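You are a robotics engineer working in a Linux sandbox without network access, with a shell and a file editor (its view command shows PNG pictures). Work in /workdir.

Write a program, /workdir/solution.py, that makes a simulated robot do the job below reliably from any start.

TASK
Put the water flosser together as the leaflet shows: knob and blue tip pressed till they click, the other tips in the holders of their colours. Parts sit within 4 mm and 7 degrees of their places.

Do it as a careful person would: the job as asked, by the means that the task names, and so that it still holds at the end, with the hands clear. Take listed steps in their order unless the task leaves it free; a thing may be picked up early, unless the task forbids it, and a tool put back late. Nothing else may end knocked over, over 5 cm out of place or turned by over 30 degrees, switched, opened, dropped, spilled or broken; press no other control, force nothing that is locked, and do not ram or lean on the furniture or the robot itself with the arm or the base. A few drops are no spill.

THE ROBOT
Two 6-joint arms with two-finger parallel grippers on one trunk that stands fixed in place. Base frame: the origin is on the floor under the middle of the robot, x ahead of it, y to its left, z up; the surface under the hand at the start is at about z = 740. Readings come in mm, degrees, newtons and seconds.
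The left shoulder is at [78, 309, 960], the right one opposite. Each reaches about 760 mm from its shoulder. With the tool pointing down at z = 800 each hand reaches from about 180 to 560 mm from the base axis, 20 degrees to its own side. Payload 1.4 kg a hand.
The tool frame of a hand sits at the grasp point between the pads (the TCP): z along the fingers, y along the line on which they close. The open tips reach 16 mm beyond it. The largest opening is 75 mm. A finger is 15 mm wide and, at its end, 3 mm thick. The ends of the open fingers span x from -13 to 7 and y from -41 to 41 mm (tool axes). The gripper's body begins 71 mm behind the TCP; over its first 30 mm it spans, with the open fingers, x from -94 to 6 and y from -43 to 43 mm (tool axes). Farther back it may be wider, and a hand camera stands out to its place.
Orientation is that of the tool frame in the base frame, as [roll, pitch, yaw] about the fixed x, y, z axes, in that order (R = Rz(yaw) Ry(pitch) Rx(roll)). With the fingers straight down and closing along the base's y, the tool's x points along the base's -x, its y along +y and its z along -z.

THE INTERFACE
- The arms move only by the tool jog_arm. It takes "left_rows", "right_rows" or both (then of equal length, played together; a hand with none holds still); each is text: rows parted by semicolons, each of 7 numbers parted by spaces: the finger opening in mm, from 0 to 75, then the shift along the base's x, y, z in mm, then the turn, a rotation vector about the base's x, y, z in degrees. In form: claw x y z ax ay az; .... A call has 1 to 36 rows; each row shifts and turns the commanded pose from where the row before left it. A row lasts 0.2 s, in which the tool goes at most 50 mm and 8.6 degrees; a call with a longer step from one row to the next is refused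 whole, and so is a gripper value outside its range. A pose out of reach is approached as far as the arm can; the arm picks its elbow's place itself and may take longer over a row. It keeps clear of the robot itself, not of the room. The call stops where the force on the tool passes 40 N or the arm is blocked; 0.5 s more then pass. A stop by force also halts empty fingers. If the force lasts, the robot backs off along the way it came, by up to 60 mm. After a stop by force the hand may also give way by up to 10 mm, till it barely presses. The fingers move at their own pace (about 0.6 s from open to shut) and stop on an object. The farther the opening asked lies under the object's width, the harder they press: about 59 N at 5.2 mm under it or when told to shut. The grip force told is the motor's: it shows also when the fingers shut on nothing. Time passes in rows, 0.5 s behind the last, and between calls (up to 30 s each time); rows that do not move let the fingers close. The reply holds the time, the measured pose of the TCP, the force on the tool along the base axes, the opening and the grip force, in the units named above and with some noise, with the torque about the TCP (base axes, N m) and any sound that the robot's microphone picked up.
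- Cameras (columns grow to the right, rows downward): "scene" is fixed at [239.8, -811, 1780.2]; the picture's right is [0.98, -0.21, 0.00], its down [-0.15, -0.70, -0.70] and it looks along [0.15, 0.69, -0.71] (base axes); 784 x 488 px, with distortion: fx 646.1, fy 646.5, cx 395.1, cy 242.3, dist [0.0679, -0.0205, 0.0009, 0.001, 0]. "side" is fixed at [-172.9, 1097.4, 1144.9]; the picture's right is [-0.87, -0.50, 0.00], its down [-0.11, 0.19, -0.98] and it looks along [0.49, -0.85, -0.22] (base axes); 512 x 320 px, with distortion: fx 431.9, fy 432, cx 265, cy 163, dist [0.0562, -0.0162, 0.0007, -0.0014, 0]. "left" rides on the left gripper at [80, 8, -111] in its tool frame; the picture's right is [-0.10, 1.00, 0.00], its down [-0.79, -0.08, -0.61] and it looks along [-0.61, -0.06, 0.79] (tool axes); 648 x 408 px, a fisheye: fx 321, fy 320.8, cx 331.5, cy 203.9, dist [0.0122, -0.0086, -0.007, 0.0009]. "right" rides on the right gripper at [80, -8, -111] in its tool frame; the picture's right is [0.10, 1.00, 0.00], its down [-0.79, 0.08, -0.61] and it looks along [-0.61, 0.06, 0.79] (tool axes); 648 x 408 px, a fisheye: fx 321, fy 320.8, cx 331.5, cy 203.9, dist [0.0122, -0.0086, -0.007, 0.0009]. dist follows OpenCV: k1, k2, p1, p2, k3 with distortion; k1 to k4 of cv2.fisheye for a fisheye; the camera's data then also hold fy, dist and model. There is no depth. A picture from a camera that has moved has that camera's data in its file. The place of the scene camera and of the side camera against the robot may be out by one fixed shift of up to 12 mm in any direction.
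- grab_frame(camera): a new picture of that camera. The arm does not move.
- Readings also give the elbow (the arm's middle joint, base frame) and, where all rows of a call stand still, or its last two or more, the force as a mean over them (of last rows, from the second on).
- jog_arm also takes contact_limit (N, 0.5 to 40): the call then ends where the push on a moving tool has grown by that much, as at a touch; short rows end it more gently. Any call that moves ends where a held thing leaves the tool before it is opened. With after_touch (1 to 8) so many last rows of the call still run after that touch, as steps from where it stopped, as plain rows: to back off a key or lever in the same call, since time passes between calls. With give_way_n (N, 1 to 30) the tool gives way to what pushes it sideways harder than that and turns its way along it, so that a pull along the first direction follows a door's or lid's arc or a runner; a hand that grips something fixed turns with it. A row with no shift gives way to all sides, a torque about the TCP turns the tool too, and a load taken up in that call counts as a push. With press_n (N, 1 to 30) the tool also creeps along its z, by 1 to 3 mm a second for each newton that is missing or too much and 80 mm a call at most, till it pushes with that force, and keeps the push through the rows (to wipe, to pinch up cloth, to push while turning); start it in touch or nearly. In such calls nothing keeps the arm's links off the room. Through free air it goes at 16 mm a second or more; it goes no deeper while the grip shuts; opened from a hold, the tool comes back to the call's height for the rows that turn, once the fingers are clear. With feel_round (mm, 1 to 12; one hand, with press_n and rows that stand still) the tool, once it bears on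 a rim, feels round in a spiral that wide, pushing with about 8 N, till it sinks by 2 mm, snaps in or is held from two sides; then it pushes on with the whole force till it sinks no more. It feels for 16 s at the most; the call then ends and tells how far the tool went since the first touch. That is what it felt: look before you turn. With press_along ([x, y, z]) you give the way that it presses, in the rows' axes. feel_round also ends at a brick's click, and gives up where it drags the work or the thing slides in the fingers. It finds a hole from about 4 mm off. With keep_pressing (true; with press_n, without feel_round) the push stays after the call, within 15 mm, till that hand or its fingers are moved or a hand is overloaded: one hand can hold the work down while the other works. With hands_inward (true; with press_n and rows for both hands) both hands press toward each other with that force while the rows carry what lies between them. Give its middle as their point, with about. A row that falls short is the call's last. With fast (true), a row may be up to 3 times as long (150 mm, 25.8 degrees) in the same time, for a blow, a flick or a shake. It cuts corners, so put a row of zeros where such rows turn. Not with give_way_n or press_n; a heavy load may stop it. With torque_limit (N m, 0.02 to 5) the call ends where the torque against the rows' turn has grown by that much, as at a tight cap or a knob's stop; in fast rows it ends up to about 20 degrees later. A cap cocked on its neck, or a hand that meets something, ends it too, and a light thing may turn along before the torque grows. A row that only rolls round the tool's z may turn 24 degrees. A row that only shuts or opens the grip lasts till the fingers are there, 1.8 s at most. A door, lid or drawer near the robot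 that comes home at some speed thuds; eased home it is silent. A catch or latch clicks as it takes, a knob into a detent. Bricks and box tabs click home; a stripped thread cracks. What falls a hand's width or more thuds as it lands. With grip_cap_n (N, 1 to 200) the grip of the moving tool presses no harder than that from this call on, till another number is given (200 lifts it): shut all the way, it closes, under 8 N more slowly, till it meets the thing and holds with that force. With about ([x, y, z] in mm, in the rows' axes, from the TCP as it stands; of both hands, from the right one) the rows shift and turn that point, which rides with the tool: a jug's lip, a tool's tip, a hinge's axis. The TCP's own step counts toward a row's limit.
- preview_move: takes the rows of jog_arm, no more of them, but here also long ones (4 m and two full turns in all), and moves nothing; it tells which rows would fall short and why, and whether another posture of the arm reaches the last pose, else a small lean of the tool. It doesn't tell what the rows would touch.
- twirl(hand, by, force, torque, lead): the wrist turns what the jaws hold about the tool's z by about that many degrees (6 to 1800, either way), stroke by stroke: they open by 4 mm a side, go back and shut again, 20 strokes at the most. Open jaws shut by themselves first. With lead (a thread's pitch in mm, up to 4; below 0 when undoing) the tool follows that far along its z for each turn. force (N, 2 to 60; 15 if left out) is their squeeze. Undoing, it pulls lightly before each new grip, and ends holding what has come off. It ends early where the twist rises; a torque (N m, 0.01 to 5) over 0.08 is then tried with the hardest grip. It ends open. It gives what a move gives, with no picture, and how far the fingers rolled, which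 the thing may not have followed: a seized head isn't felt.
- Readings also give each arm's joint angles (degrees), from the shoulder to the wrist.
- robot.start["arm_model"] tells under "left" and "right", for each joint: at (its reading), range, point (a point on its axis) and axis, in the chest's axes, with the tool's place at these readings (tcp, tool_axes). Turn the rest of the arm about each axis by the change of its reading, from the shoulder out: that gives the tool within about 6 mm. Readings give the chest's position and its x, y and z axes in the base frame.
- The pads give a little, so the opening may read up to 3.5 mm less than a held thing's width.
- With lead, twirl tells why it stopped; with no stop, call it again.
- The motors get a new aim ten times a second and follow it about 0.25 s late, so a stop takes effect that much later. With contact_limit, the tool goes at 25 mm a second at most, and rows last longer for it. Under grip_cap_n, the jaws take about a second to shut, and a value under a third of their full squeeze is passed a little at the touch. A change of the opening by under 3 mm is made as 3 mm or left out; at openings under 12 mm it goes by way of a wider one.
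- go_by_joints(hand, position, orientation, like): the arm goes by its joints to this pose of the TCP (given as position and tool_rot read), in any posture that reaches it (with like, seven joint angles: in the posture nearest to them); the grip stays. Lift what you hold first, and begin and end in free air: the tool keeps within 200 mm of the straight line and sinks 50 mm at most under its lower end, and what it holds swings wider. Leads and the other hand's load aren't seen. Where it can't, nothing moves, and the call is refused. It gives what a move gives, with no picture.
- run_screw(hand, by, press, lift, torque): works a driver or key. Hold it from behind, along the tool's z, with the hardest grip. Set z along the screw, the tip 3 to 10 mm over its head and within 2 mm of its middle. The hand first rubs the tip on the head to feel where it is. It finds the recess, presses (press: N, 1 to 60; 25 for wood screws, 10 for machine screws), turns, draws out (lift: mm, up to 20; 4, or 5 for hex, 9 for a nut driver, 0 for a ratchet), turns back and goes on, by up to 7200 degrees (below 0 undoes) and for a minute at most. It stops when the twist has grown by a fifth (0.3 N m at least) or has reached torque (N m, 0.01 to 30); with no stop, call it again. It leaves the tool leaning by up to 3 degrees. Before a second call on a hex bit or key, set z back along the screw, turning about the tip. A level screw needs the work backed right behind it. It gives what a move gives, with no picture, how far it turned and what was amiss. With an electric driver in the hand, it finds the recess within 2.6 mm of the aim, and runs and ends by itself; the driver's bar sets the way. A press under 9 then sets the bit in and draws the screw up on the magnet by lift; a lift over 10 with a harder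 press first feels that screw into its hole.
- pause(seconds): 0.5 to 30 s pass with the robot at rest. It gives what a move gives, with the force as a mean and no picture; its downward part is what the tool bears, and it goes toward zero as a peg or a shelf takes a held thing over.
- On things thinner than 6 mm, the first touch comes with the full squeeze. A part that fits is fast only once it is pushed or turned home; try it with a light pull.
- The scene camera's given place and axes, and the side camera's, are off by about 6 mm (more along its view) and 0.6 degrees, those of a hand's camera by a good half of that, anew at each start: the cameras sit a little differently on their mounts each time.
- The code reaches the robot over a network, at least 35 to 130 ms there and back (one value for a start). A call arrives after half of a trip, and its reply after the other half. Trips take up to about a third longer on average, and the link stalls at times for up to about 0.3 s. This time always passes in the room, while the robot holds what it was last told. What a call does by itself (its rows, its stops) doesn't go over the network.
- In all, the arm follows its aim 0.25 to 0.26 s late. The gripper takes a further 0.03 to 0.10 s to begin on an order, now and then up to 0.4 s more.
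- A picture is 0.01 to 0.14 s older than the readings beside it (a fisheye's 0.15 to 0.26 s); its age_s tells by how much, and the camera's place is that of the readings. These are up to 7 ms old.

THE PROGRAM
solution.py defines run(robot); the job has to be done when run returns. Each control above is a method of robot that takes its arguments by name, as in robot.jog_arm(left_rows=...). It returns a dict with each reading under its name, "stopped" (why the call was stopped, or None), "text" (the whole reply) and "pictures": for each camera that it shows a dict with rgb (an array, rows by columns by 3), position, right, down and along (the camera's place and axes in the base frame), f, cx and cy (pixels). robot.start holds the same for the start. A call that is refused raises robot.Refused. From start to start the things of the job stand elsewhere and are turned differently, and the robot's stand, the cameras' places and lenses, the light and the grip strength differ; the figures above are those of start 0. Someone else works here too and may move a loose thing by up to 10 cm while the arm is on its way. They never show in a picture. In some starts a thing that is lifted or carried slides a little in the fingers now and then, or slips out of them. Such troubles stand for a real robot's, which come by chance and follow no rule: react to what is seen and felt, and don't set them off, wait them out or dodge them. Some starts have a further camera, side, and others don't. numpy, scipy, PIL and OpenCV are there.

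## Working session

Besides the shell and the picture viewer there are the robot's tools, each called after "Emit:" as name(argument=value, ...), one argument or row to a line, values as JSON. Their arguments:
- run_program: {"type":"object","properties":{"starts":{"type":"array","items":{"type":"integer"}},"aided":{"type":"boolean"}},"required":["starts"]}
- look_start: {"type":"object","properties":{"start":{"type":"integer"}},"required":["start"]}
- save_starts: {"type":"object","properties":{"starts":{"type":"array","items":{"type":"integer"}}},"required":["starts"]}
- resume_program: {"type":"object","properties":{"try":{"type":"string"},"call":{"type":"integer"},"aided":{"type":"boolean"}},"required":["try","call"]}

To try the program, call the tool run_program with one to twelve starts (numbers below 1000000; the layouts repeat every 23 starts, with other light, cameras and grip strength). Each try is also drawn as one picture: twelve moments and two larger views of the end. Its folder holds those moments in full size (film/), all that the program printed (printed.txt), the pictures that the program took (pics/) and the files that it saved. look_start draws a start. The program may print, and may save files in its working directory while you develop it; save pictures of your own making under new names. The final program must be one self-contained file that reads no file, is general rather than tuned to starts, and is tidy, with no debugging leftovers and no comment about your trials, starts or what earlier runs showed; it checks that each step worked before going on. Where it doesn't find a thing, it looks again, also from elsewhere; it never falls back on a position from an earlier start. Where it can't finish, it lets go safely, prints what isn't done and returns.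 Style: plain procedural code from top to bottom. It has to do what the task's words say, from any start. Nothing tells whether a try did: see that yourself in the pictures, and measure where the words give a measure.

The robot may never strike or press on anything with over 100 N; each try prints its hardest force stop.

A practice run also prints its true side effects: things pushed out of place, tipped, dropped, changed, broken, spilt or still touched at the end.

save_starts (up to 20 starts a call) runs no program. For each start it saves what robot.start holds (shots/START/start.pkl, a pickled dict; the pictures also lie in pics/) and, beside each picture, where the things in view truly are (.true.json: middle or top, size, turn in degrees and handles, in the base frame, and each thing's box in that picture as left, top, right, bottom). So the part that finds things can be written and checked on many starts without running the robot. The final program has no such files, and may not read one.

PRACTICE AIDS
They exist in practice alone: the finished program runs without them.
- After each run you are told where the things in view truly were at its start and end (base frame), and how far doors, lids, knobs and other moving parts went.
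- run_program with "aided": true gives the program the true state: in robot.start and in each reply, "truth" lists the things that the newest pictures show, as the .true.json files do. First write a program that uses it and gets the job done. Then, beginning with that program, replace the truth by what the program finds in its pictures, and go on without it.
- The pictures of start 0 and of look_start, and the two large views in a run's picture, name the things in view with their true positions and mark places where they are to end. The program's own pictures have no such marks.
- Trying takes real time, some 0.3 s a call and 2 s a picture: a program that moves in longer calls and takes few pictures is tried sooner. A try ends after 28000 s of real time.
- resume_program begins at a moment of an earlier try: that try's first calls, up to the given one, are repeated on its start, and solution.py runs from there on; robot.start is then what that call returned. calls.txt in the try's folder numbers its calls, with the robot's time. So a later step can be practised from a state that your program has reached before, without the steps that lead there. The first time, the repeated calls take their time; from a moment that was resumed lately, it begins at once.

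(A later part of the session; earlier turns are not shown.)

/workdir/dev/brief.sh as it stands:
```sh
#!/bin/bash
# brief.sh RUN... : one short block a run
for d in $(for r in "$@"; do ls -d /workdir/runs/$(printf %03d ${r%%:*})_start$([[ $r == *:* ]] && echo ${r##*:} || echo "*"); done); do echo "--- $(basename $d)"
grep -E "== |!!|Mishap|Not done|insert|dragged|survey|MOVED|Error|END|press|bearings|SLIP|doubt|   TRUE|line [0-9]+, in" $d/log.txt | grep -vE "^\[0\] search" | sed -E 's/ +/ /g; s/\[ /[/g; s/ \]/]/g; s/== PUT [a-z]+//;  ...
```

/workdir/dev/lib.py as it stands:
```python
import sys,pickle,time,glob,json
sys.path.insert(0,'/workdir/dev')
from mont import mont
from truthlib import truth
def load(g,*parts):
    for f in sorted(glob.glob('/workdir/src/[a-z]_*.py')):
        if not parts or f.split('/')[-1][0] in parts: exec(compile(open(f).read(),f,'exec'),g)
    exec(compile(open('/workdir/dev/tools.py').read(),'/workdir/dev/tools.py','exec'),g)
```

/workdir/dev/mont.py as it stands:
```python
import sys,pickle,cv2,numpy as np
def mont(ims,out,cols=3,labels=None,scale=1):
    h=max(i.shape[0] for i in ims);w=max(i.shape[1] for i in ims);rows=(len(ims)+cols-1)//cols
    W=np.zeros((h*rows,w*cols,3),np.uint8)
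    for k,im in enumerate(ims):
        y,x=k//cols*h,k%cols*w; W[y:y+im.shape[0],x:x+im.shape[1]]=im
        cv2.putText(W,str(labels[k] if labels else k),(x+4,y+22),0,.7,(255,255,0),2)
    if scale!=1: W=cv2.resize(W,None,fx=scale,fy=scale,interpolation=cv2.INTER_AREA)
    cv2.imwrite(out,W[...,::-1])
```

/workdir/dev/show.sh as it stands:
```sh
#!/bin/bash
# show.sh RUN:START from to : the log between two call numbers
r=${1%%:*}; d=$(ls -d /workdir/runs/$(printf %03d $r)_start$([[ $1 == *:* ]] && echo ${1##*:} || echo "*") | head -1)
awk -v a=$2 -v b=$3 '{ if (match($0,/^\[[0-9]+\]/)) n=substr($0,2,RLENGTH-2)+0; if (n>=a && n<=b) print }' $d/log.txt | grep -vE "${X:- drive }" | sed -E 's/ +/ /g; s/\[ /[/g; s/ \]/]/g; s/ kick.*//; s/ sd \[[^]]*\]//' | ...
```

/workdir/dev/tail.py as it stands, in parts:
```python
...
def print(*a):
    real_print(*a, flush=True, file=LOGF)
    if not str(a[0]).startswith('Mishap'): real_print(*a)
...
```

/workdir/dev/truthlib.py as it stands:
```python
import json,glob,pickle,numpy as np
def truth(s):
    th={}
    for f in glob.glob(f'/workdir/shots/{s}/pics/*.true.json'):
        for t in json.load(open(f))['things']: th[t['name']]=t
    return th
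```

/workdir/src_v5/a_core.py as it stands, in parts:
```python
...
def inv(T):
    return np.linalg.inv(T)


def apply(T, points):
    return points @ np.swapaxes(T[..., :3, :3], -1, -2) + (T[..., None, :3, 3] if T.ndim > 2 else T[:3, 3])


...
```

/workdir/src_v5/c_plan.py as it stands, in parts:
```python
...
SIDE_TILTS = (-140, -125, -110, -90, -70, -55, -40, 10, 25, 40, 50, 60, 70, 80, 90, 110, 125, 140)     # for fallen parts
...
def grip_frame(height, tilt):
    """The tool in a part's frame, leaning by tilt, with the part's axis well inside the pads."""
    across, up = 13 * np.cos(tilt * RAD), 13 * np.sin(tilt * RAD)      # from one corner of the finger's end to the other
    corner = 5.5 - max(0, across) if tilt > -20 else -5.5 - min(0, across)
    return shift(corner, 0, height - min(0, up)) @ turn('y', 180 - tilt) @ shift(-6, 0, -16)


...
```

```bash
cd /workdir; W=1500 dev/brief.sh 29; grep -h "== DROP" runs/029*/log.txt
```

```text
--- 029_start2
[8] ROUND['knob', 'tank', 'lid'] [8] knob L 4/30: 6.5 [26] == DROP knob [381.1 51.7 813.] 19.114398345274147 Mishap: the knob slipped out of the left hand [31] survey base:3/-0 block:2/0 tank:3 wand:4 lid:2 knob:2 blue:2 green:2 yellow:3 pink:3 no; [31] knob L 4/30: 6.4 ins <snap> pr7 OK; [79] tank R55/40: 1.5 [107] TRUE yellow [457.0, 261.0, 792.0] tilt 0 est [457.4 263.8 791.3] axis [0.8 -0.1 57.3] ins pr2 [135] TRUE yellow [457.0, 261.0, 792.0] tilt 0 est [457.1 263.7 791.4] axis [0.7 -0.1 57.3] OK; [135] lid R14/40: 3.1 [138] TRUE yellow [457.0, 261.0, 792.0] tilt 0 est [457. 263.7 791.4] axis [0.7 -0.1 57.3] Mishap: the fingers missed the lid [153] doubt arm right [153] doubt arm right [153] doubt arm right [153] doubt arm right [153] doubt arm right [153] doubt arm right [153] doubt arm right [153] doubt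 arm right [154] search lid True (([398.7, -66.4, 740.]), 0) MOVED 89 [154] TRUE lid [400.0, -68.0, 752.0] tilt 0 est [398.7 -66.4 752.] axis [0.1 0. 57.3] [154] TRUE yellow [457.0, 261.0, 792.0] tilt 0 est [457.2 263.9 791.4] axis [0.7 -0.1 57.3] [154] survey base:3/-0 block:3/0 leaflet:5/-0 tank:2 wand:4 lid:2 knob:3 blue:3 green:2 yellow:3 pink:3 no; [154] lid R14/40: 3.1 [157] TRUE yellow [457.0, 261.0, 792.0] tilt 0 est [457.1 263.9 791.4] axis [0.7 -0.1 57.3] [173] == DROP lid [403.6 -53.8 797.9] 19.518901796177005 Mishap: the lid slipped out of the right hand [179] survey base:3/-0 block:3/-0 leaflet:5/-0 tank:2 wand:4 lid:2 knob:3 blue:3 green:2 yellow:3 pink:3 n

--- 029_start3
[7] doubt arm right [7] doubt arm right [7] doubt arm right [7] doubt arm right [7] doubt arm right [7] doubt arm right [7] doubt arm right [7] doubt arm right [7] doubt arm right [7] doubt arm right [8] ROUND['knob', 'tank', 'lid'] [8] base L50/30: 2.2 [34] dragged [475.8 22.6 -137.1] base:13/-0 block:14/-0 leaflet:15/1 tank:14 wand:13 lid:14 knob:13 blue:12 green:13 yellow:13 pink:13 no; [34] knob R 4/40: 5.4 [38] TRUE yellow [465.0, 316.0, 792.0] tilt 0 est [479.1 318.6 791.1] axis [-0.2 -0.3 57.3] [64] == DROP knob [587.9 9.5 838.] 20.999984911659585 <thud> Mishap: the knob slipped out of the right hand [70] survey base:12/-0 block:14/-0 leaflet:13/0 tank:11 wand:12 lid:11 knob:102!! blue:12 green:13 yellow:13 pink:13 no; [70] base R50/30: 1.1 [74] TRUE yellow [465.0, 316.0, 792.0] tilt 0 est [479.5 318.5 790.9] axis [-0. 0.4 57.3] [88] dragged [481.6 33.8 -122.6] base:24/14!! block:13/-0 leaflet:14/0 tank:13 wand:12 lid:12 knob:102!! blue:12 green:13 yellow:13 pink:12 no; [88] knob R 4/40: 6.1 [91] TRUE yellow [465.0, 316.0, 792.0] tilt 0 est [479.3 318.6 790.9] axis [-0. 0.4 57.3] [106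] SLIP knob right [0.6 2.6 3.6] agree 28 30 [108] SLIP knob right [-1.3 -0.5 1.3] agree 12 12 [109] TRUE blue [448.0, 275.0, 792.0] tilt 0 est [461.9 277.5 791.5] axis [0.4 -0.1 57.3] [109] TRUE green [430.0, 233.0, 792.0] tilt 0 est [444. 236.3 791.6] axis [0.3 -0.1 57.3] [109] TRUE yellow [465.0, 316.0, 792.0] tilt 0 est [479.2 318.9 790.9] axis [-0. 0.7 57.3] ins pr1 ins pr1 ins pr1 ins

--- 029_start4
[8] ROUND['knob', 'tank', 'lid'] [8] base R50/50: 4.3 [30] dragged [580. -60.6 169.8] base:13/-0 block:14/0 leaflet:14/-0 tank:13 wand:13 lid:12 knob:13 blue:14 green:14 yellow:14 pink:13 no; [30] knob R 4/20: 5.3 [44] == DROP knob [504.3 -165.9 825.5] 20.17397232166657 Mishap: the knob slipped out of the right hand [50] survey base:13/-0 block:15/-0 leaflet:13/-0 tank:13 wand:13 lid:11 knob:14 blue:14 green:14 yellow:14 pink:13 no; [50] knob R 4/20: 5.6 ins pr1 ins pr1 ins pr1 ins pr1 ins pr1 ins pr1 ins pr1 ins pr1 Mishap: the knob would not go in ins pr1 ins pr1 ins pr1 ins pr1 ins pr1 ins pr1 ins pr1 ins pr1 Mishap: the knob would not go in ins pr1 ins pr1 ins pr1 ins pr1 ins pr1 ins pr1 ins pr1 ins pr1 Mishap: the knob would not go in [574] == SET DOWN knob [577] TRUE blue [436.0, 203.0, 792.0] tilt 0 est [448.8 210.2 791.2] axis [0.7 0.3 57.3] no; [587] knob L 4/30: 5.6 ins pr1 ins pr1 ins pr1 ins pr1 ins pr1 ins pr1 ins pr1 ins pr1 Mishap: the knob would not go in ins pr1 ins pr1 ins pr1 ins pr1 ins pr1 ins pr1 ins pr1 ins pr1 Mishap: the knob would not go in ins pr1 ins pr1 ins pr1 ins pr1 ins pr1 [1065] SLIP knob left [0.7 -2.8 -3.6] agree 24 33 ins pr1 [1094] SLIP knob left [0.5 -2.4 -1.5] agree 26 42 ins pr1 ins pr1 Mishap: the knob would not go in [1136] == SET DOWN knob no; [1149] base R50/40: 1.8 [1168] TRUE green [419.0, 161.0, 792.0] tilt 0 est [433.4 170.3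 791.4] axis [0.5 -0.3 57.3] [1168] dragged [525.4 -43.6 -134.2] base:16/1 block:16/0 leaflet:18/0 tank:1

--- 029_start6
[8] ROUND['knob', 'tank', 'lid'] [8] knob L 4/30: 5.3 [23] == DROP knob [392.8 -57. 820.3] 20.268974319896337 Mishap: the knob slipped out of the left hand [30] search knob True (([332.6, -35.7, 740.]), 0) MOVED 64 [30] TRUE knob [330.0, -43.0, 748.0] tilt 0 est [332.6 -35.7 747.7] axis [0. -0. 57.3] [30] survey base:7/-0 block:9/-0 leaflet:7/-1 tank:7 wand:7 lid:6 knob:8 blue:10 green:9 yellow:10 pink:8 no; [30] base L50/20: 1.2 [48] dragged [502. 118.2 -118.7] base:7/-1 block:9/-0 leaflet:7/-1 tank:7 wand:7 lid:5 knob:8 blue:9 green:9 yellow:10 pink:8 no; [48] knob L 4/10: 4.7 ins <snap> pr6 OK; [101] tank R55/30: 1.3 Mishap: the fingers missed the tank [114] tank L55/40: 1.8 [118] TRUE tank [384.0, -173.0, 792.0] tilt 0 est [460.8 -183.7 793.1] axis [0.2 0.2 57.3] Mishap: the tank was not where it had been [121] doubt arm right [121] doubt arm right [121] doubt arm right [121] doubt arm right [121] doubt arm right [121] doubt arm right [121] doubt arm right [121] doubt arm right [121] doubt arm right [121] doubt arm right [122] search tank True (([385.9, -165.6, 739.3]), 1) MOVED 77 [122] TRUE tank [384.0, -173.0, 792.0] tilt 0 est [386.9 -165.2 791.8] axis [1.1 0.5 57.3] [122] TRUE yellow [324.0, 303.0, 792.0] tilt 0 est [332. 312.5 791.3] axis [0.3 -0. 57.3] [122] survey base:7/-1 block:9/-0 leaflet:7/-1 tank:8 wand:7 lid:6 knob:7 blue:10 green:9 yellow:10 pink:9 no; [122] tank R55/30: 1.3 [125] TRUE yellow [324.0, 303.0, 792.0] tilt 0 est [332.1 311.7 791.3] axis [0.8 -

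--- 029_start7
[4] search block True (([527. , 306.7, 740.]), 0) MOVED 77 [8] ROUND['knob', 'tank', 'lid'] [8] knob R 4/50: 6.5 [25] == DROP knob [712.5 -186. 835.3] 20.795720069555724 Mishap: the knob slipped out of the right hand [31] survey base:12/0 block:9/1 leaflet:9/1 tank:14 wand:5 lid:12 knob:14 blue:9 green:10 yellow:8 pink:11 no; Mishap: no grip suited the knob [35] TRUE yellow [527.0, 383.0, 792.0] tilt 0 est [534.4 378.2 791.1] axis [-0.1 -1.5 57.3] [35] survey base:10/0 block:8/1 leaflet:9/1 tank:12 wand:5 lid:11 knob:13 blue:7 green:8 yellow:6 pink:9 no; Mishap: no grip suited the knob [39] survey base:10/0 block:8/1 leaflet:9/1 tank:12 wand:7 lid:11 knob:13 blue:7 green:8 yellow:7 pink:9 no; Mishap: no grip suited the knob [43] survey base:10/0 block:8/1 leaflet:9/1 tank:12 wand:7 lid:11 knob:12 blue:7 green:8 yellow:7 pink:9 no; Mishap: no grip suited the knob [47] survey base:9/-0 block:7/0 leaflet:9/1 tank:12 wand:7 lid:10 knob:11 blue:7 green:8 yellow:7 pink:9 no; Mishap: no grip suited the knob [51] survey base:9/-0 block:7/0 leaflet:9/1 tank:11 wand:7 lid:10 knob:11 blue:7 green:8 yellow:7 pink:9 no; Mishap: no grip suited the knob [55] survey base:9/-0 block:7/0 leaflet:8/1 tank:11 wand:7 lid:10 knob:11 blue:7 green:8 yellow:7 pink:9 no; Mishap: no grip suited the knob [59] TRUE yellow [527.0, 383.0, 792.0] tilt 0 est [534.9 379.8 791.1] axis [-0.6 -0.6 57.3] [59] survey base:9/-0 block:7/0 leaflet:8/1 tank:11 wand:7 lid:10 knob:11 blue:7 green:8 yellow:7 pink:9 no; [

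--- 029_start8
[8] ROUND['knob', 'tank', 'lid'] [8] knob L 4/20: 4.2 [23] == DROP knob [315.9 73.8 831.5] 18.84627612743911 Mishap: the knob slipped out of the left hand [28] survey base:6/-1 block:12/-2 tank:5 wand:10 lid:1 knob:9 blue:11 green:10 yellow:11 pink:10 no; [28] knob L 4/20: 4.0 Mishap: the fingers missed the knob [40] knob R 4/20: 3.9 Mishap: the fingers missed the knob [56] knob R 4/20: 4.9 ins pr1 ins pr1 ins pr1 ins pr1 ins pr1 ins pr1 ins pr1 ins pr1 Mishap: the knob would not go in ins pr1 ins pr1 ins pr1 ins pr1 ins pr1 ins pr1 ins pr1 ins pr1 Mishap: the knob would not go in Mishap: there was no clear way for the knob [445] == SET DOWN knob Mishap: there was no free spot for the knob Mishap: there was no clear way for the knob Mishap: there was no clear way for the knob [445] == SET DOWN knob Mishap: there was no free spot for the knob Mishap: there was no clear way for the knob Mishap: there was no clear way for the knob [445] == SET DOWN knob Mishap: there was no free spot for the knob Mishap: there was no clear way for the knob Mishap: there was no clear way for the knob [452] ROUND['knob', 'tank', 'lid'] [458] ROUND['knob', 'tank', 'lid'] [464] ROUND['knob', 'tank', 'lid'] [465] == SET DOWN knob Mishap: there was no free spot for the knob [465] == SET DOWN knob Mishap: there was no free spot for the knob Not done: knob, tank, lid [465] END real 664 s 

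[26] == DROP knob [381.1  51.7 813. ] 19.114398345274147
[173] == DROP lid [403.6 -53.8 797.9] 19.518901796177005
[64] == DROP knob [587.9   9.5 838. ] 20.999984911659585
[44] == DROP knob [ 504.3 -165.9  825.5] 20.17397232166657
[23] == DROP knob [392.8 -57.  820.3] 20.268974319896337
[169] == DROP lid [519.1  -8.2 843.5] 19.81676335829317
[25] == DROP knob [ 712.5 -186.   835.3] 20.795720069555724
[23] == DROP knob [315.9  73.8 831.5] 18.84627612743911
```

```bash
cd /workdir; cat dev/det2.py; SEEN=1 W=150 dev/show.sh 29:4 50 70; SEEN=1 W=150 dev/show.sh 29:8 56 70
```

```text
# det2.py RUN:START,name,call .. : enlarged fit details over several runs
from lib import *
load(globals(),'a','b')
ims=[];lab=[]
for a in sys.argv[1:]:
    run,name,n=a.split(','); n=int(n); r,_,st=run.partition(':'); d=glob.glob('/workdir/runs/%03d_start%s'%(int(r),st or '*'))[0]
    log,states,ev=pickle.load(open(d+'/log.pkl','rb')); off=max(s[0] for s in states)-max(i for i,l in enumerate(log) if l[0]=='grab_frame')
    _,cam,s=[x for x in states if x[0]==n][0]
    restore(s[0]); read.update(s[1]); opening.update(s[2]); table_tone.update(s[3])
    v=make_view(log[n-off][2]['pictures'][cam],cam)
    ims.append(detail(v,name,460,25)); lab.append(a)
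    T=pose(name);H=relative(name,v['node']); m=match(v,name,T,H@cov@H.T+PICTURE_NOISE); print(a,{k:float(np.round(m[k],2)) for k in ('agree','due','total','support','share','surprise')})
mont(ims,'/workdir/pics/m.png',cols=4,labels=lab)
[50] look scene bas:0.9 blo:0.9 lea:1.0 tan:0.5 wan:0.6 lid:1.0 kno:0.9 blu:0.9 gre:0.9 yel:0.7 pin:0.9
[50] survey base:13/-0 block:15/-0 leaflet:13/-0 tank:13 wand:13 lid:11 knob:14 blue:14 green:14 yellow:14 pink:13
[50] == STEP knob False
[50] == TAKE knob R 4/20: 5.6 
[53] look right bas:0.9 blo:0.4 lea:0.3 tan:0.8 wan:0.6 kno:0.9 pin:0.9 | in tool [24.7 -0.3 158.7] axis [-19.6 -0.2 -53.8]
[54] look scene bas:0.4 blo:0.7 lea:1.0 tan:0.5 lid:0.9 kno:1.0 blu:0.9 gre:0.9 yel:0.7
[56] look right bas:0.6 blo:0.3 lea:0.4 tan:0.8 wan:0.5 kno:0.8 pin:1.0 | in tool [2.4 -0.4 90.2] axis [-19.7 0. -53.8]
[58] look right bas:0.5 blo:0.3 lea:0.2 tan:0.7 wan:0.6 kno:0.9 blu:-0.1 yel:-1.0 pin:1.0 | in tool [-0.9 0.4 53.3] axis [-19.5 0.1 -53.9]
[60] look right bas:0.2 lea:0.2 tan:0.4 wan:0.6 kno:0.2 blu:0.8 yel:-0.1 pin:0.9 | in tool [3.3 3.5 24.4] axis [-20. -0.8 -53.7]
[63] home [-3.4 0. -3.] calls 3 res [-0.5 0.2 -0.9]
[64] look right bas:0.1 tan:0.4 wan:0.6 blu:0.7 yel:-0.1 pin:0.9 | in tool [1.1 -0.3 20.9] axis [-19.8 0.1 -53.8]
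[65] claw (0, 200) 24.6 53.2
[66] look right bas:0.2 blo:-0.1 tan:0.4 wan:0.6 kno:0.3 blu:0.9 yel:0.5 pin:0.9 | at [23.1 -147.4 -43.4] lean 0.1 TRUE [24.6 -148. -44.] tilt 180 | i
[68] look right bas:0.5 blo:0.4 lea:0.3 tan:0.7 wan:0.6 kno:0.4 blu:0.9 yel:-0.1 pin:0.9 | at [26.3 -147.3 -2.6] lean 1.9 TRUE [25.6 -148. -4.] tilt 1
[68] == PUT knob
[70] look right bas:0.9 blo:0.8 lea:0.4 wan:0.8 kno:0.9 blu:0.6 gre:0.9 yel:0.9 pin:0.9 | at [-4.3 -3. 71.3] lean 1.1 TRUE [-4.4 -3. 69.] tilt 178 | i
[56] == TAKE knob R 4/20: 4.9 
[58] look right blo:0.8 wan:0.4 kno:0.8 blu:0.9 gre:0.9 yel:0.9 pin:0.9 | in tool [23.9 7.9 160.6] axis [-18.7 0.1 -54.1]
[59] look scene bas:0.8 blo:0.5 lea:1.0 tan:0.9 wan:0.6 lid:1.0 kno:0.9 yel:-0.1
[61] look right blo:0.9 tan:0.2 wan:0.4 kno:0.8 blu:0.9 gre:0.9 yel:0.9 pin:0.9 | in tool [0.2 -4.2 91.5] axis [-19.6 0.4 -53.9]
[63] look right blo:0.9 wan:0.3 kno:0.8 blu:0.9 gre:0.9 yel:0.9 pin:0.9 | in tool [0. 2.5 55.6] axis [-19.5 -0.1 -53.9]
[65] look right blo:0.8 wan:0.1 kno:0.4 blu:0.9 gre:1.0 yel:0.9 pin:0.9 | in tool [0.4 0.7 20.8] axis [-19.4 -0.1 -53.9]
[66] claw (0, 200) 24.6 56.7
[67] look right blo:0.8 wan:0.1 kno:0.2 blu:0.9 gre:0.9 yel:0.8 pin:0.9 | at [-162.6 90.1 -39.4] lean 1.6 TRUE [-162.6 88.4 -47.] tilt 88 | in tool [0
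[69] look right blo:0.9 wan:0.2 kno:0.8 blu:0.9 gre:1.0 yel:0.9 pin:0.9 | at [-162.3 90.9 -1.6] lean 0.8 TRUE [-161.6 89.4 -10.] tilt 88 | in tool [0.
[69] == PUT knob
```

```bash
cd /workdir/dev; grep -h "TRUE.*tilt" ../runs/029_start3/log.txt | grep "look" | tail -2 | cut -c1-50,150-330; python det2.py 29:4,knob,53 29:4,knob,56 29:4,knob,58 29:4,knob,70 29:8,knob,58 29:8,knob,63 29:2,knob,37 29:2,knob,39
```

```text
[292] look left bas:0.9 lea:0.7 tan:1.0 wan:0.7 li
[293] look scene bas:0.8 blo:1.0 lea:1.0 tan:1.0 w [ -89.6 -367.5  143. ] tilt 144
29:4,knob,53 {'agree': 41.0, 'due': 44.0, 'total': 44.0, 'support': 0.93, 'share': 0.93, 'surprise': 0.12}
29:4,knob,56 {'agree': 37.0, 'due': 42.0, 'total': 56.0, 'support': 0.88, 'share': 0.88, 'surprise': 1.62}
29:4,knob,58 {'agree': 40.0, 'due': 42.0, 'total': 65.0, 'support': 0.98, 'share': 0.88, 'surprise': 0.39}
29:4,knob,70 {'agree': 46.0, 'due': 46.0, 'total': 78.0, 'support': 1.0, 'share': 0.84, 'surprise': 2.05}
29:8,knob,58 {'agree': 36.0, 'due': 44.0, 'total': 44.0, 'support': 0.86, 'share': 0.82, 'surprise': 0.61}
29:8,knob,63 {'agree': 53.0, 'due': 65.0, 'total': 65.0, 'support': 0.9, 'share': 0.82, 'surprise': 1.23}Traceback (most recent call last):
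  File "/workdir/dev/det2.py", line 8, in <module>
    _,cam,s=[x for x in states if x[0]==n][0]
            ~~~~~~~~~~~~~~~~~~~~~~~~~~~~~~^^^
IndexError: list index out of range
```

View /workdir/pics/m.png

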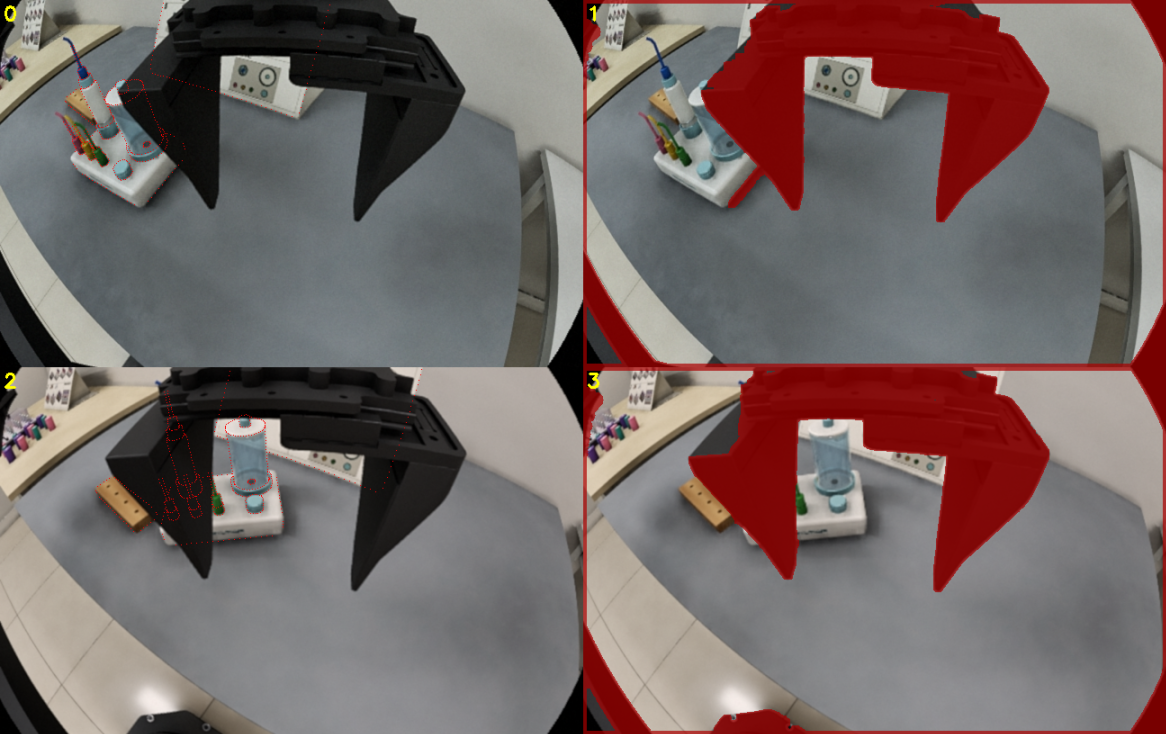

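```bash
cd /workdir/dev; ls ../runs/029_start2/o03*.jpg ../runs/029_start3/o09*.jpg | xargs -n1 basename | tr '\n' ' '; python det2.py 29:4,knob,53 29:4,knob,56 29:4,knob,58 29:4,knob,70 29:8,knob,58 29:8,knob,63 29:8,knob,69 29:3,knob,95 | tail -2
```

```text
o030.jpg o031.jpg o033.jpg o034.jpg o036.jpg o038.jpg o090.jpg o091.jpg o093.jpg o095.jpg o097.jpg 29:8,knob,69 {'agree': 45.0, 'due': 56.0, 'total': 80.0, 'support': 0.94, 'share': 0.8, 'surprise': 1.1}
29:3,knob,95 {'agree': 37.0, 'due': 41.0, 'total': 41.0, 'support': 0.9, 'share': 0.9, 'surprise': 0.52}
```

View /workdir/pics/m.png

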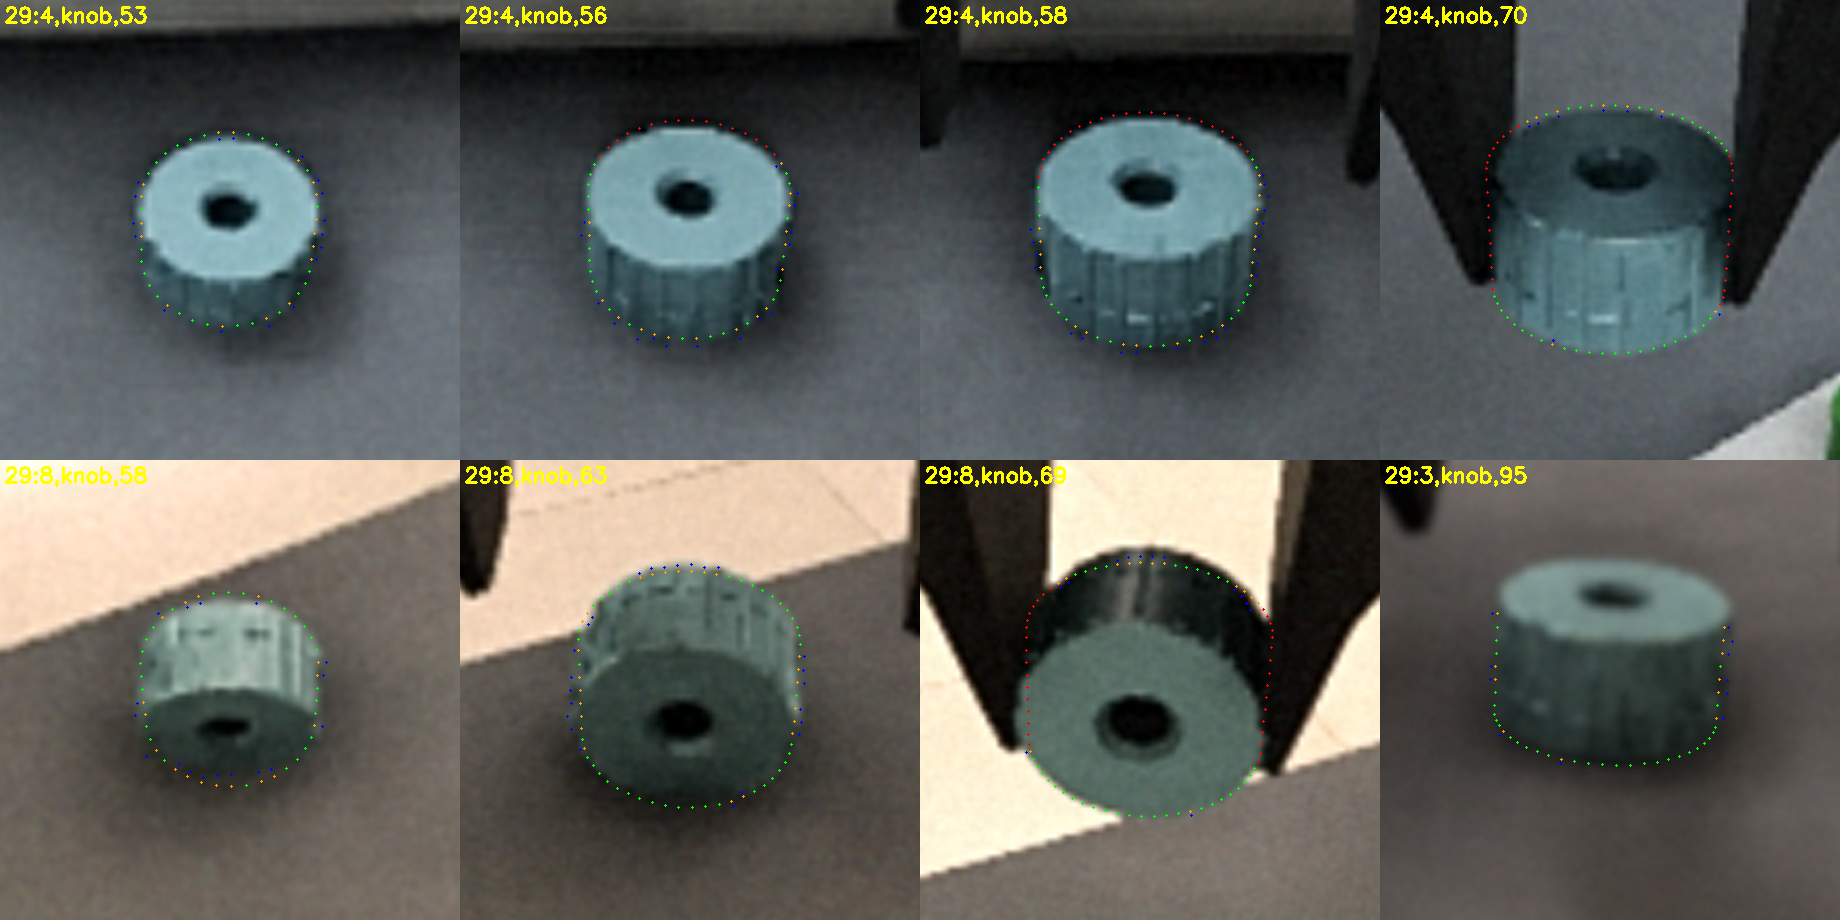

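```bash
cd /workdir; for f in $(grep -lE "left the tool|slipped out" runs/0[0-2]*/log.txt runs/0[0-2]*/printed.txt 2>/dev/null | grep -vE "runs/(026|029)"); do echo "$f: $(grep -E "left the tool|slipped out" $f | cut -c1-90 | head -3 | tr '\n' '|')"; done; ls runs | wc -l; ls runs | cut -c1-3 | uniq -c | tr '\n' ' '
```

```text
runs/023_start108/log.txt: [187]   !! jog_arm stopped in row 18 (left hand): the held thing left the tool; the comman|Mishap: the base slipped out of the left hand|
runs/025_start130/log.txt: [77]   !! jog_arm stopped in row 8 (right hand): the held thing left the tool; the command|Mishap: the tank slipped out of the right hand|
runs/027_start130/log.txt: [77]   !! jog_arm stopped in row 8 (right hand): the held thing left the tool; the command|Mishap: the tank slipped out of the right hand|
runs/028_start147/log.txt: [79]   !! jog_arm stopped in row 8 (right hand): the held thing left the tool; the command|Mishap: the tank slipped out of the right hand|
74
      1 002       1 004       1 005       1 006       1 007       1 008       1 009       1 010       1 011       1 012       1 013       1 014       1 015       2 016       6 017       1 018       1 019       1 020       1 021       2 022      12 023      12 025       4 026       1 027      12 028       6 029 
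```

```bash
cd /workdir/dev; cat t_lie.py; (time python t_lie.py green 1 14) 2>&1 | tail -20 & (python t_lie.py knob 1 10 > /tmp/k.txt 2>&1); wait; cat /tmp/k.txt; nproc
```

```text
# t_lie.py name seed count : how many fallen poses can be brought to their place
from t_find import *
name=sys.argv[1]; rng=np.random.default_rng(int(sys.argv[2])); import re
for st in rng.choice(range(131,142),int(sys.argv[3])):
    L=open('/workdir/runs/025_start%d/log.txt'%st).read(); n0=int(re.search(r'\[(\d+)\] == TAKE '+name,L)[1])
    n=max(int(m) for m in re.findall(r'\[(\d+)\] look',L) if int(m)<=n0); state("25:%d"%st,n); front[:]=[330]
    a,b=pose(name)[:2,3],place_of(name)[:2,3]
    while True:
        xy=a+(b-a)*rng.uniform()+rng.normal(size=2)*70; yaw=rng.uniform(-180,180)
        T=shift(*xy,TABLE)@turn('z',yaw)@SEARCHES[name][0][1][0]@shift(*-middle_of(name)); T[2,3]=TABLE+SEARCHES[name][0][1][0][2,3]
        if xy[0]>300 and gaps(placed(T,part_balls(name)),known(name))[1:].min()>0: break
    settle(name,None,T,[1]*6); t=time.time()
    p=plan_transfer(name,T,place_of(name),known()); r=plan_relay(name) if p['cost']>15 else dict(cost=np.inf,total=np.inf)
    tk=min(grip_costs(h,name,T@grips_of(name,SIDE_TILTS)[0],known()).min() for h in HANDS)
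    dr=min(p['cost'],r['total'])>=60 and not rides('wand','base') and plan_drag(list(ORDER[ORDER.index(name):]))
    print(name,st,xy.round(),'%4.0f'%yaw,'gap %2.0f'%gaps(placed(T,part_balls(name)),known(name))[1:].min(),'take %4.1f'%tk,describe(p),describe(r),'%.1f'%r['total'],'OK' if min(p['cost'],r['total'])<60 else 'DRAG' if dr else 'FAR' if tk>99 else 'BAD','%.0fs'%(time.time()-t),flush=True)
green 136 [497. 266.]   91 gap 19 take 10.3 L18/55:20.8 L18/55:18.8 26.4 OK 6s
green 136 [431. 208.]  -71 gap 18 take  inf    --         --      inf FAR 2s
green 139 [437. 180.] -107 gap 24 take  7.9    --      L18/110:17.2 24.0 OK 4s
green 141 [435. 127.]   -5 gap 10 take  inf    --         --      inf FAR 2s
green 131 [431. 251.] -138 gap 23 take  6.7 L18/55:18.5 L18/55:17.1 24.7 OK 4s
green 132 [477.  41.]  139 gap  2 take  inf    --         --      inf FAR 2s
green 140 [436.  78.]   48 gap 10 take  inf    --         --      inf FAR 2s
green 141 [388. 148.]  -16 gap  1 take  inf    --         --      inf FAR 2s
green 133 [583. 111.]  -49 gap 33 take  5.8    --      L18/125:14.2 54.2 OK 4s
green 134 [355. 363.] -132 gap 60 take  4.8 L18/55:15.2 L18/55:13.3 20.8 OK 4s
green 140 [408. 134.]  171 gap 50 take  4.0 L18/55:16.7 L18/55:12.9 20.0 OK 6s
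green 135 [453. 173.]  -71 gap 16 take  5.5    --      L18/110:14.0 21.2 OK 6s
green 134 [514. 338.]   -8 gap  5 take  5.8    --      L18/110:14.3 21.4 OK 6s
green 140 [379. 227.]  -40 gap 26 take  3.8    --      L18/110:12.5 19.4 OK 6s

real	1m0.329s
user	0m57.944s
sys	0m1.595s
knob 136 [385.  37.]   18 gap 60 take  2.1    --      R 4/110: 8.8 19.2 OK 4s
knob 136 [340. -20.]  -61 gap 60 take  1.5 R 4/60:12.2    --      inf OK 0s
knob 139 [478.  18.] -132 gap  1 take  inf    --         --      inf FAR 10s
knob 141 [683.  42.]  166 gap 60 take  2.1    --         --      inf DRAG 13s
knob 131 [622. -13.] -166 gap 60 take  inf    --         --      inf DRAG 12s
knob 132 [406.  28.]   51 gap 60 take  1.4    --      R 4/110: 8.1 17.5 OK 4s
knob 140 [ 495. -174.]  -81 gap 26 take  2.4 R 4/60: 7.8    --      inf OK 0s
knob 141 [644. -83.]  121 gap 60 take  inf    --         --      inf FAR 11s
knob 133 [369. -33.]  110 gap 51 take  1.5 L 4/40:11.1    --      inf OK 0s
knob 134 [585. 178.]   62 gap 21 take  3.8    --      L 4/90:12.3 26.9 OK 2s
2
```

```bash
cd /workdir/dev; cat > t_tmp2.py <<'E'
from lib import *
load(globals())
z=np.arange(-20,40,.5); P=np.c_[0*z,0*z,z]
for h in (4,8):
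  for t in (20,*SIDE_TILTS):
    G=grip_frame(h,t); L=apply(inv(G),P)
    far=np.interp(L[:,2],[-47,-38,-22,0,16],[-94,-60,-40,-20,-7]); ok=(L[:,2]<16)&(L[:,0]<6)&(L[:,0]>far)
    c=apply(G,np.array([[6,0,16],[-7,0,16.]]))
    print(h,t,'axis covered',z[ok].min(),z[ok].max(),'corners',c[:,[0,2]].round(1).tolist())
E
python t_tmp2.py | head -19
```

```text
4 20 axis covered 6.5 39.5 corners [[-6.7, 4.0], [5.5, 8.4]]
4 -140 axis covered -20.0 8.5 corners [[4.5, 12.4], [-5.5, 4.0]]
4 -125 axis covered -15.0 11.5 corners [[2.0, 14.6], [-5.5, 4.0]]
4 -110 axis covered -5.0 15.5 corners [[-1.1, 16.2], [-5.5, 4.0]]
4 -90 axis covered 0.0 17.0 corners [[-5.5, 17.0], [-5.5, 4.0]]
4 -70 axis covered 4.0 18.0 corners [[-5.5, 16.2], [-1.1, 4.0]]
4 -55 axis covered 7.0 18.5 corners [[-5.5, 14.6], [2.0, 4.0]]
4 -40 axis covered 8.0 18.5 corners [[-5.5, 12.4], [4.5, 4.0]]
4 10 axis covered 5.5 39.5 corners [[-7.3, 4.0], [5.5, 6.3]]
4 25 axis covered 7.0 39.5 corners [[-6.3, 4.0], [5.5, 9.5]]
4 40 axis covered 8.0 39.5 corners [[-4.5, 4.0], [5.5, 12.4]]
4 50 axis covered 7.5 39.5 corners [[-2.9, 4.0], [5.5, 14.0]]
4 60 axis covered 6.0 29.5 corners [[-1.0, 4.0], [5.5, 15.3]]
4 70 axis covered 4.5 25.0 corners [[1.1, 4.0], [5.5, 16.2]]
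4 80 axis covered 5.0 23.0 corners [[3.2, 4.0], [5.5, 16.8]]
4 90 axis covered 4.5 21.0 corners [[5.5, 4.0], [5.5, 17.0]]
4 110 axis covered 2.0 16.5 corners [[5.5, 4.0], [1.1, 16.2]]
4 125 axis covered 0.5 11.5 corners [[5.5, 4.0], [-2.0, 14.6]]
4 140 axis covered -2.5 8.5 corners [[5.5, 4.0], [-4.5, 12.4]]
```

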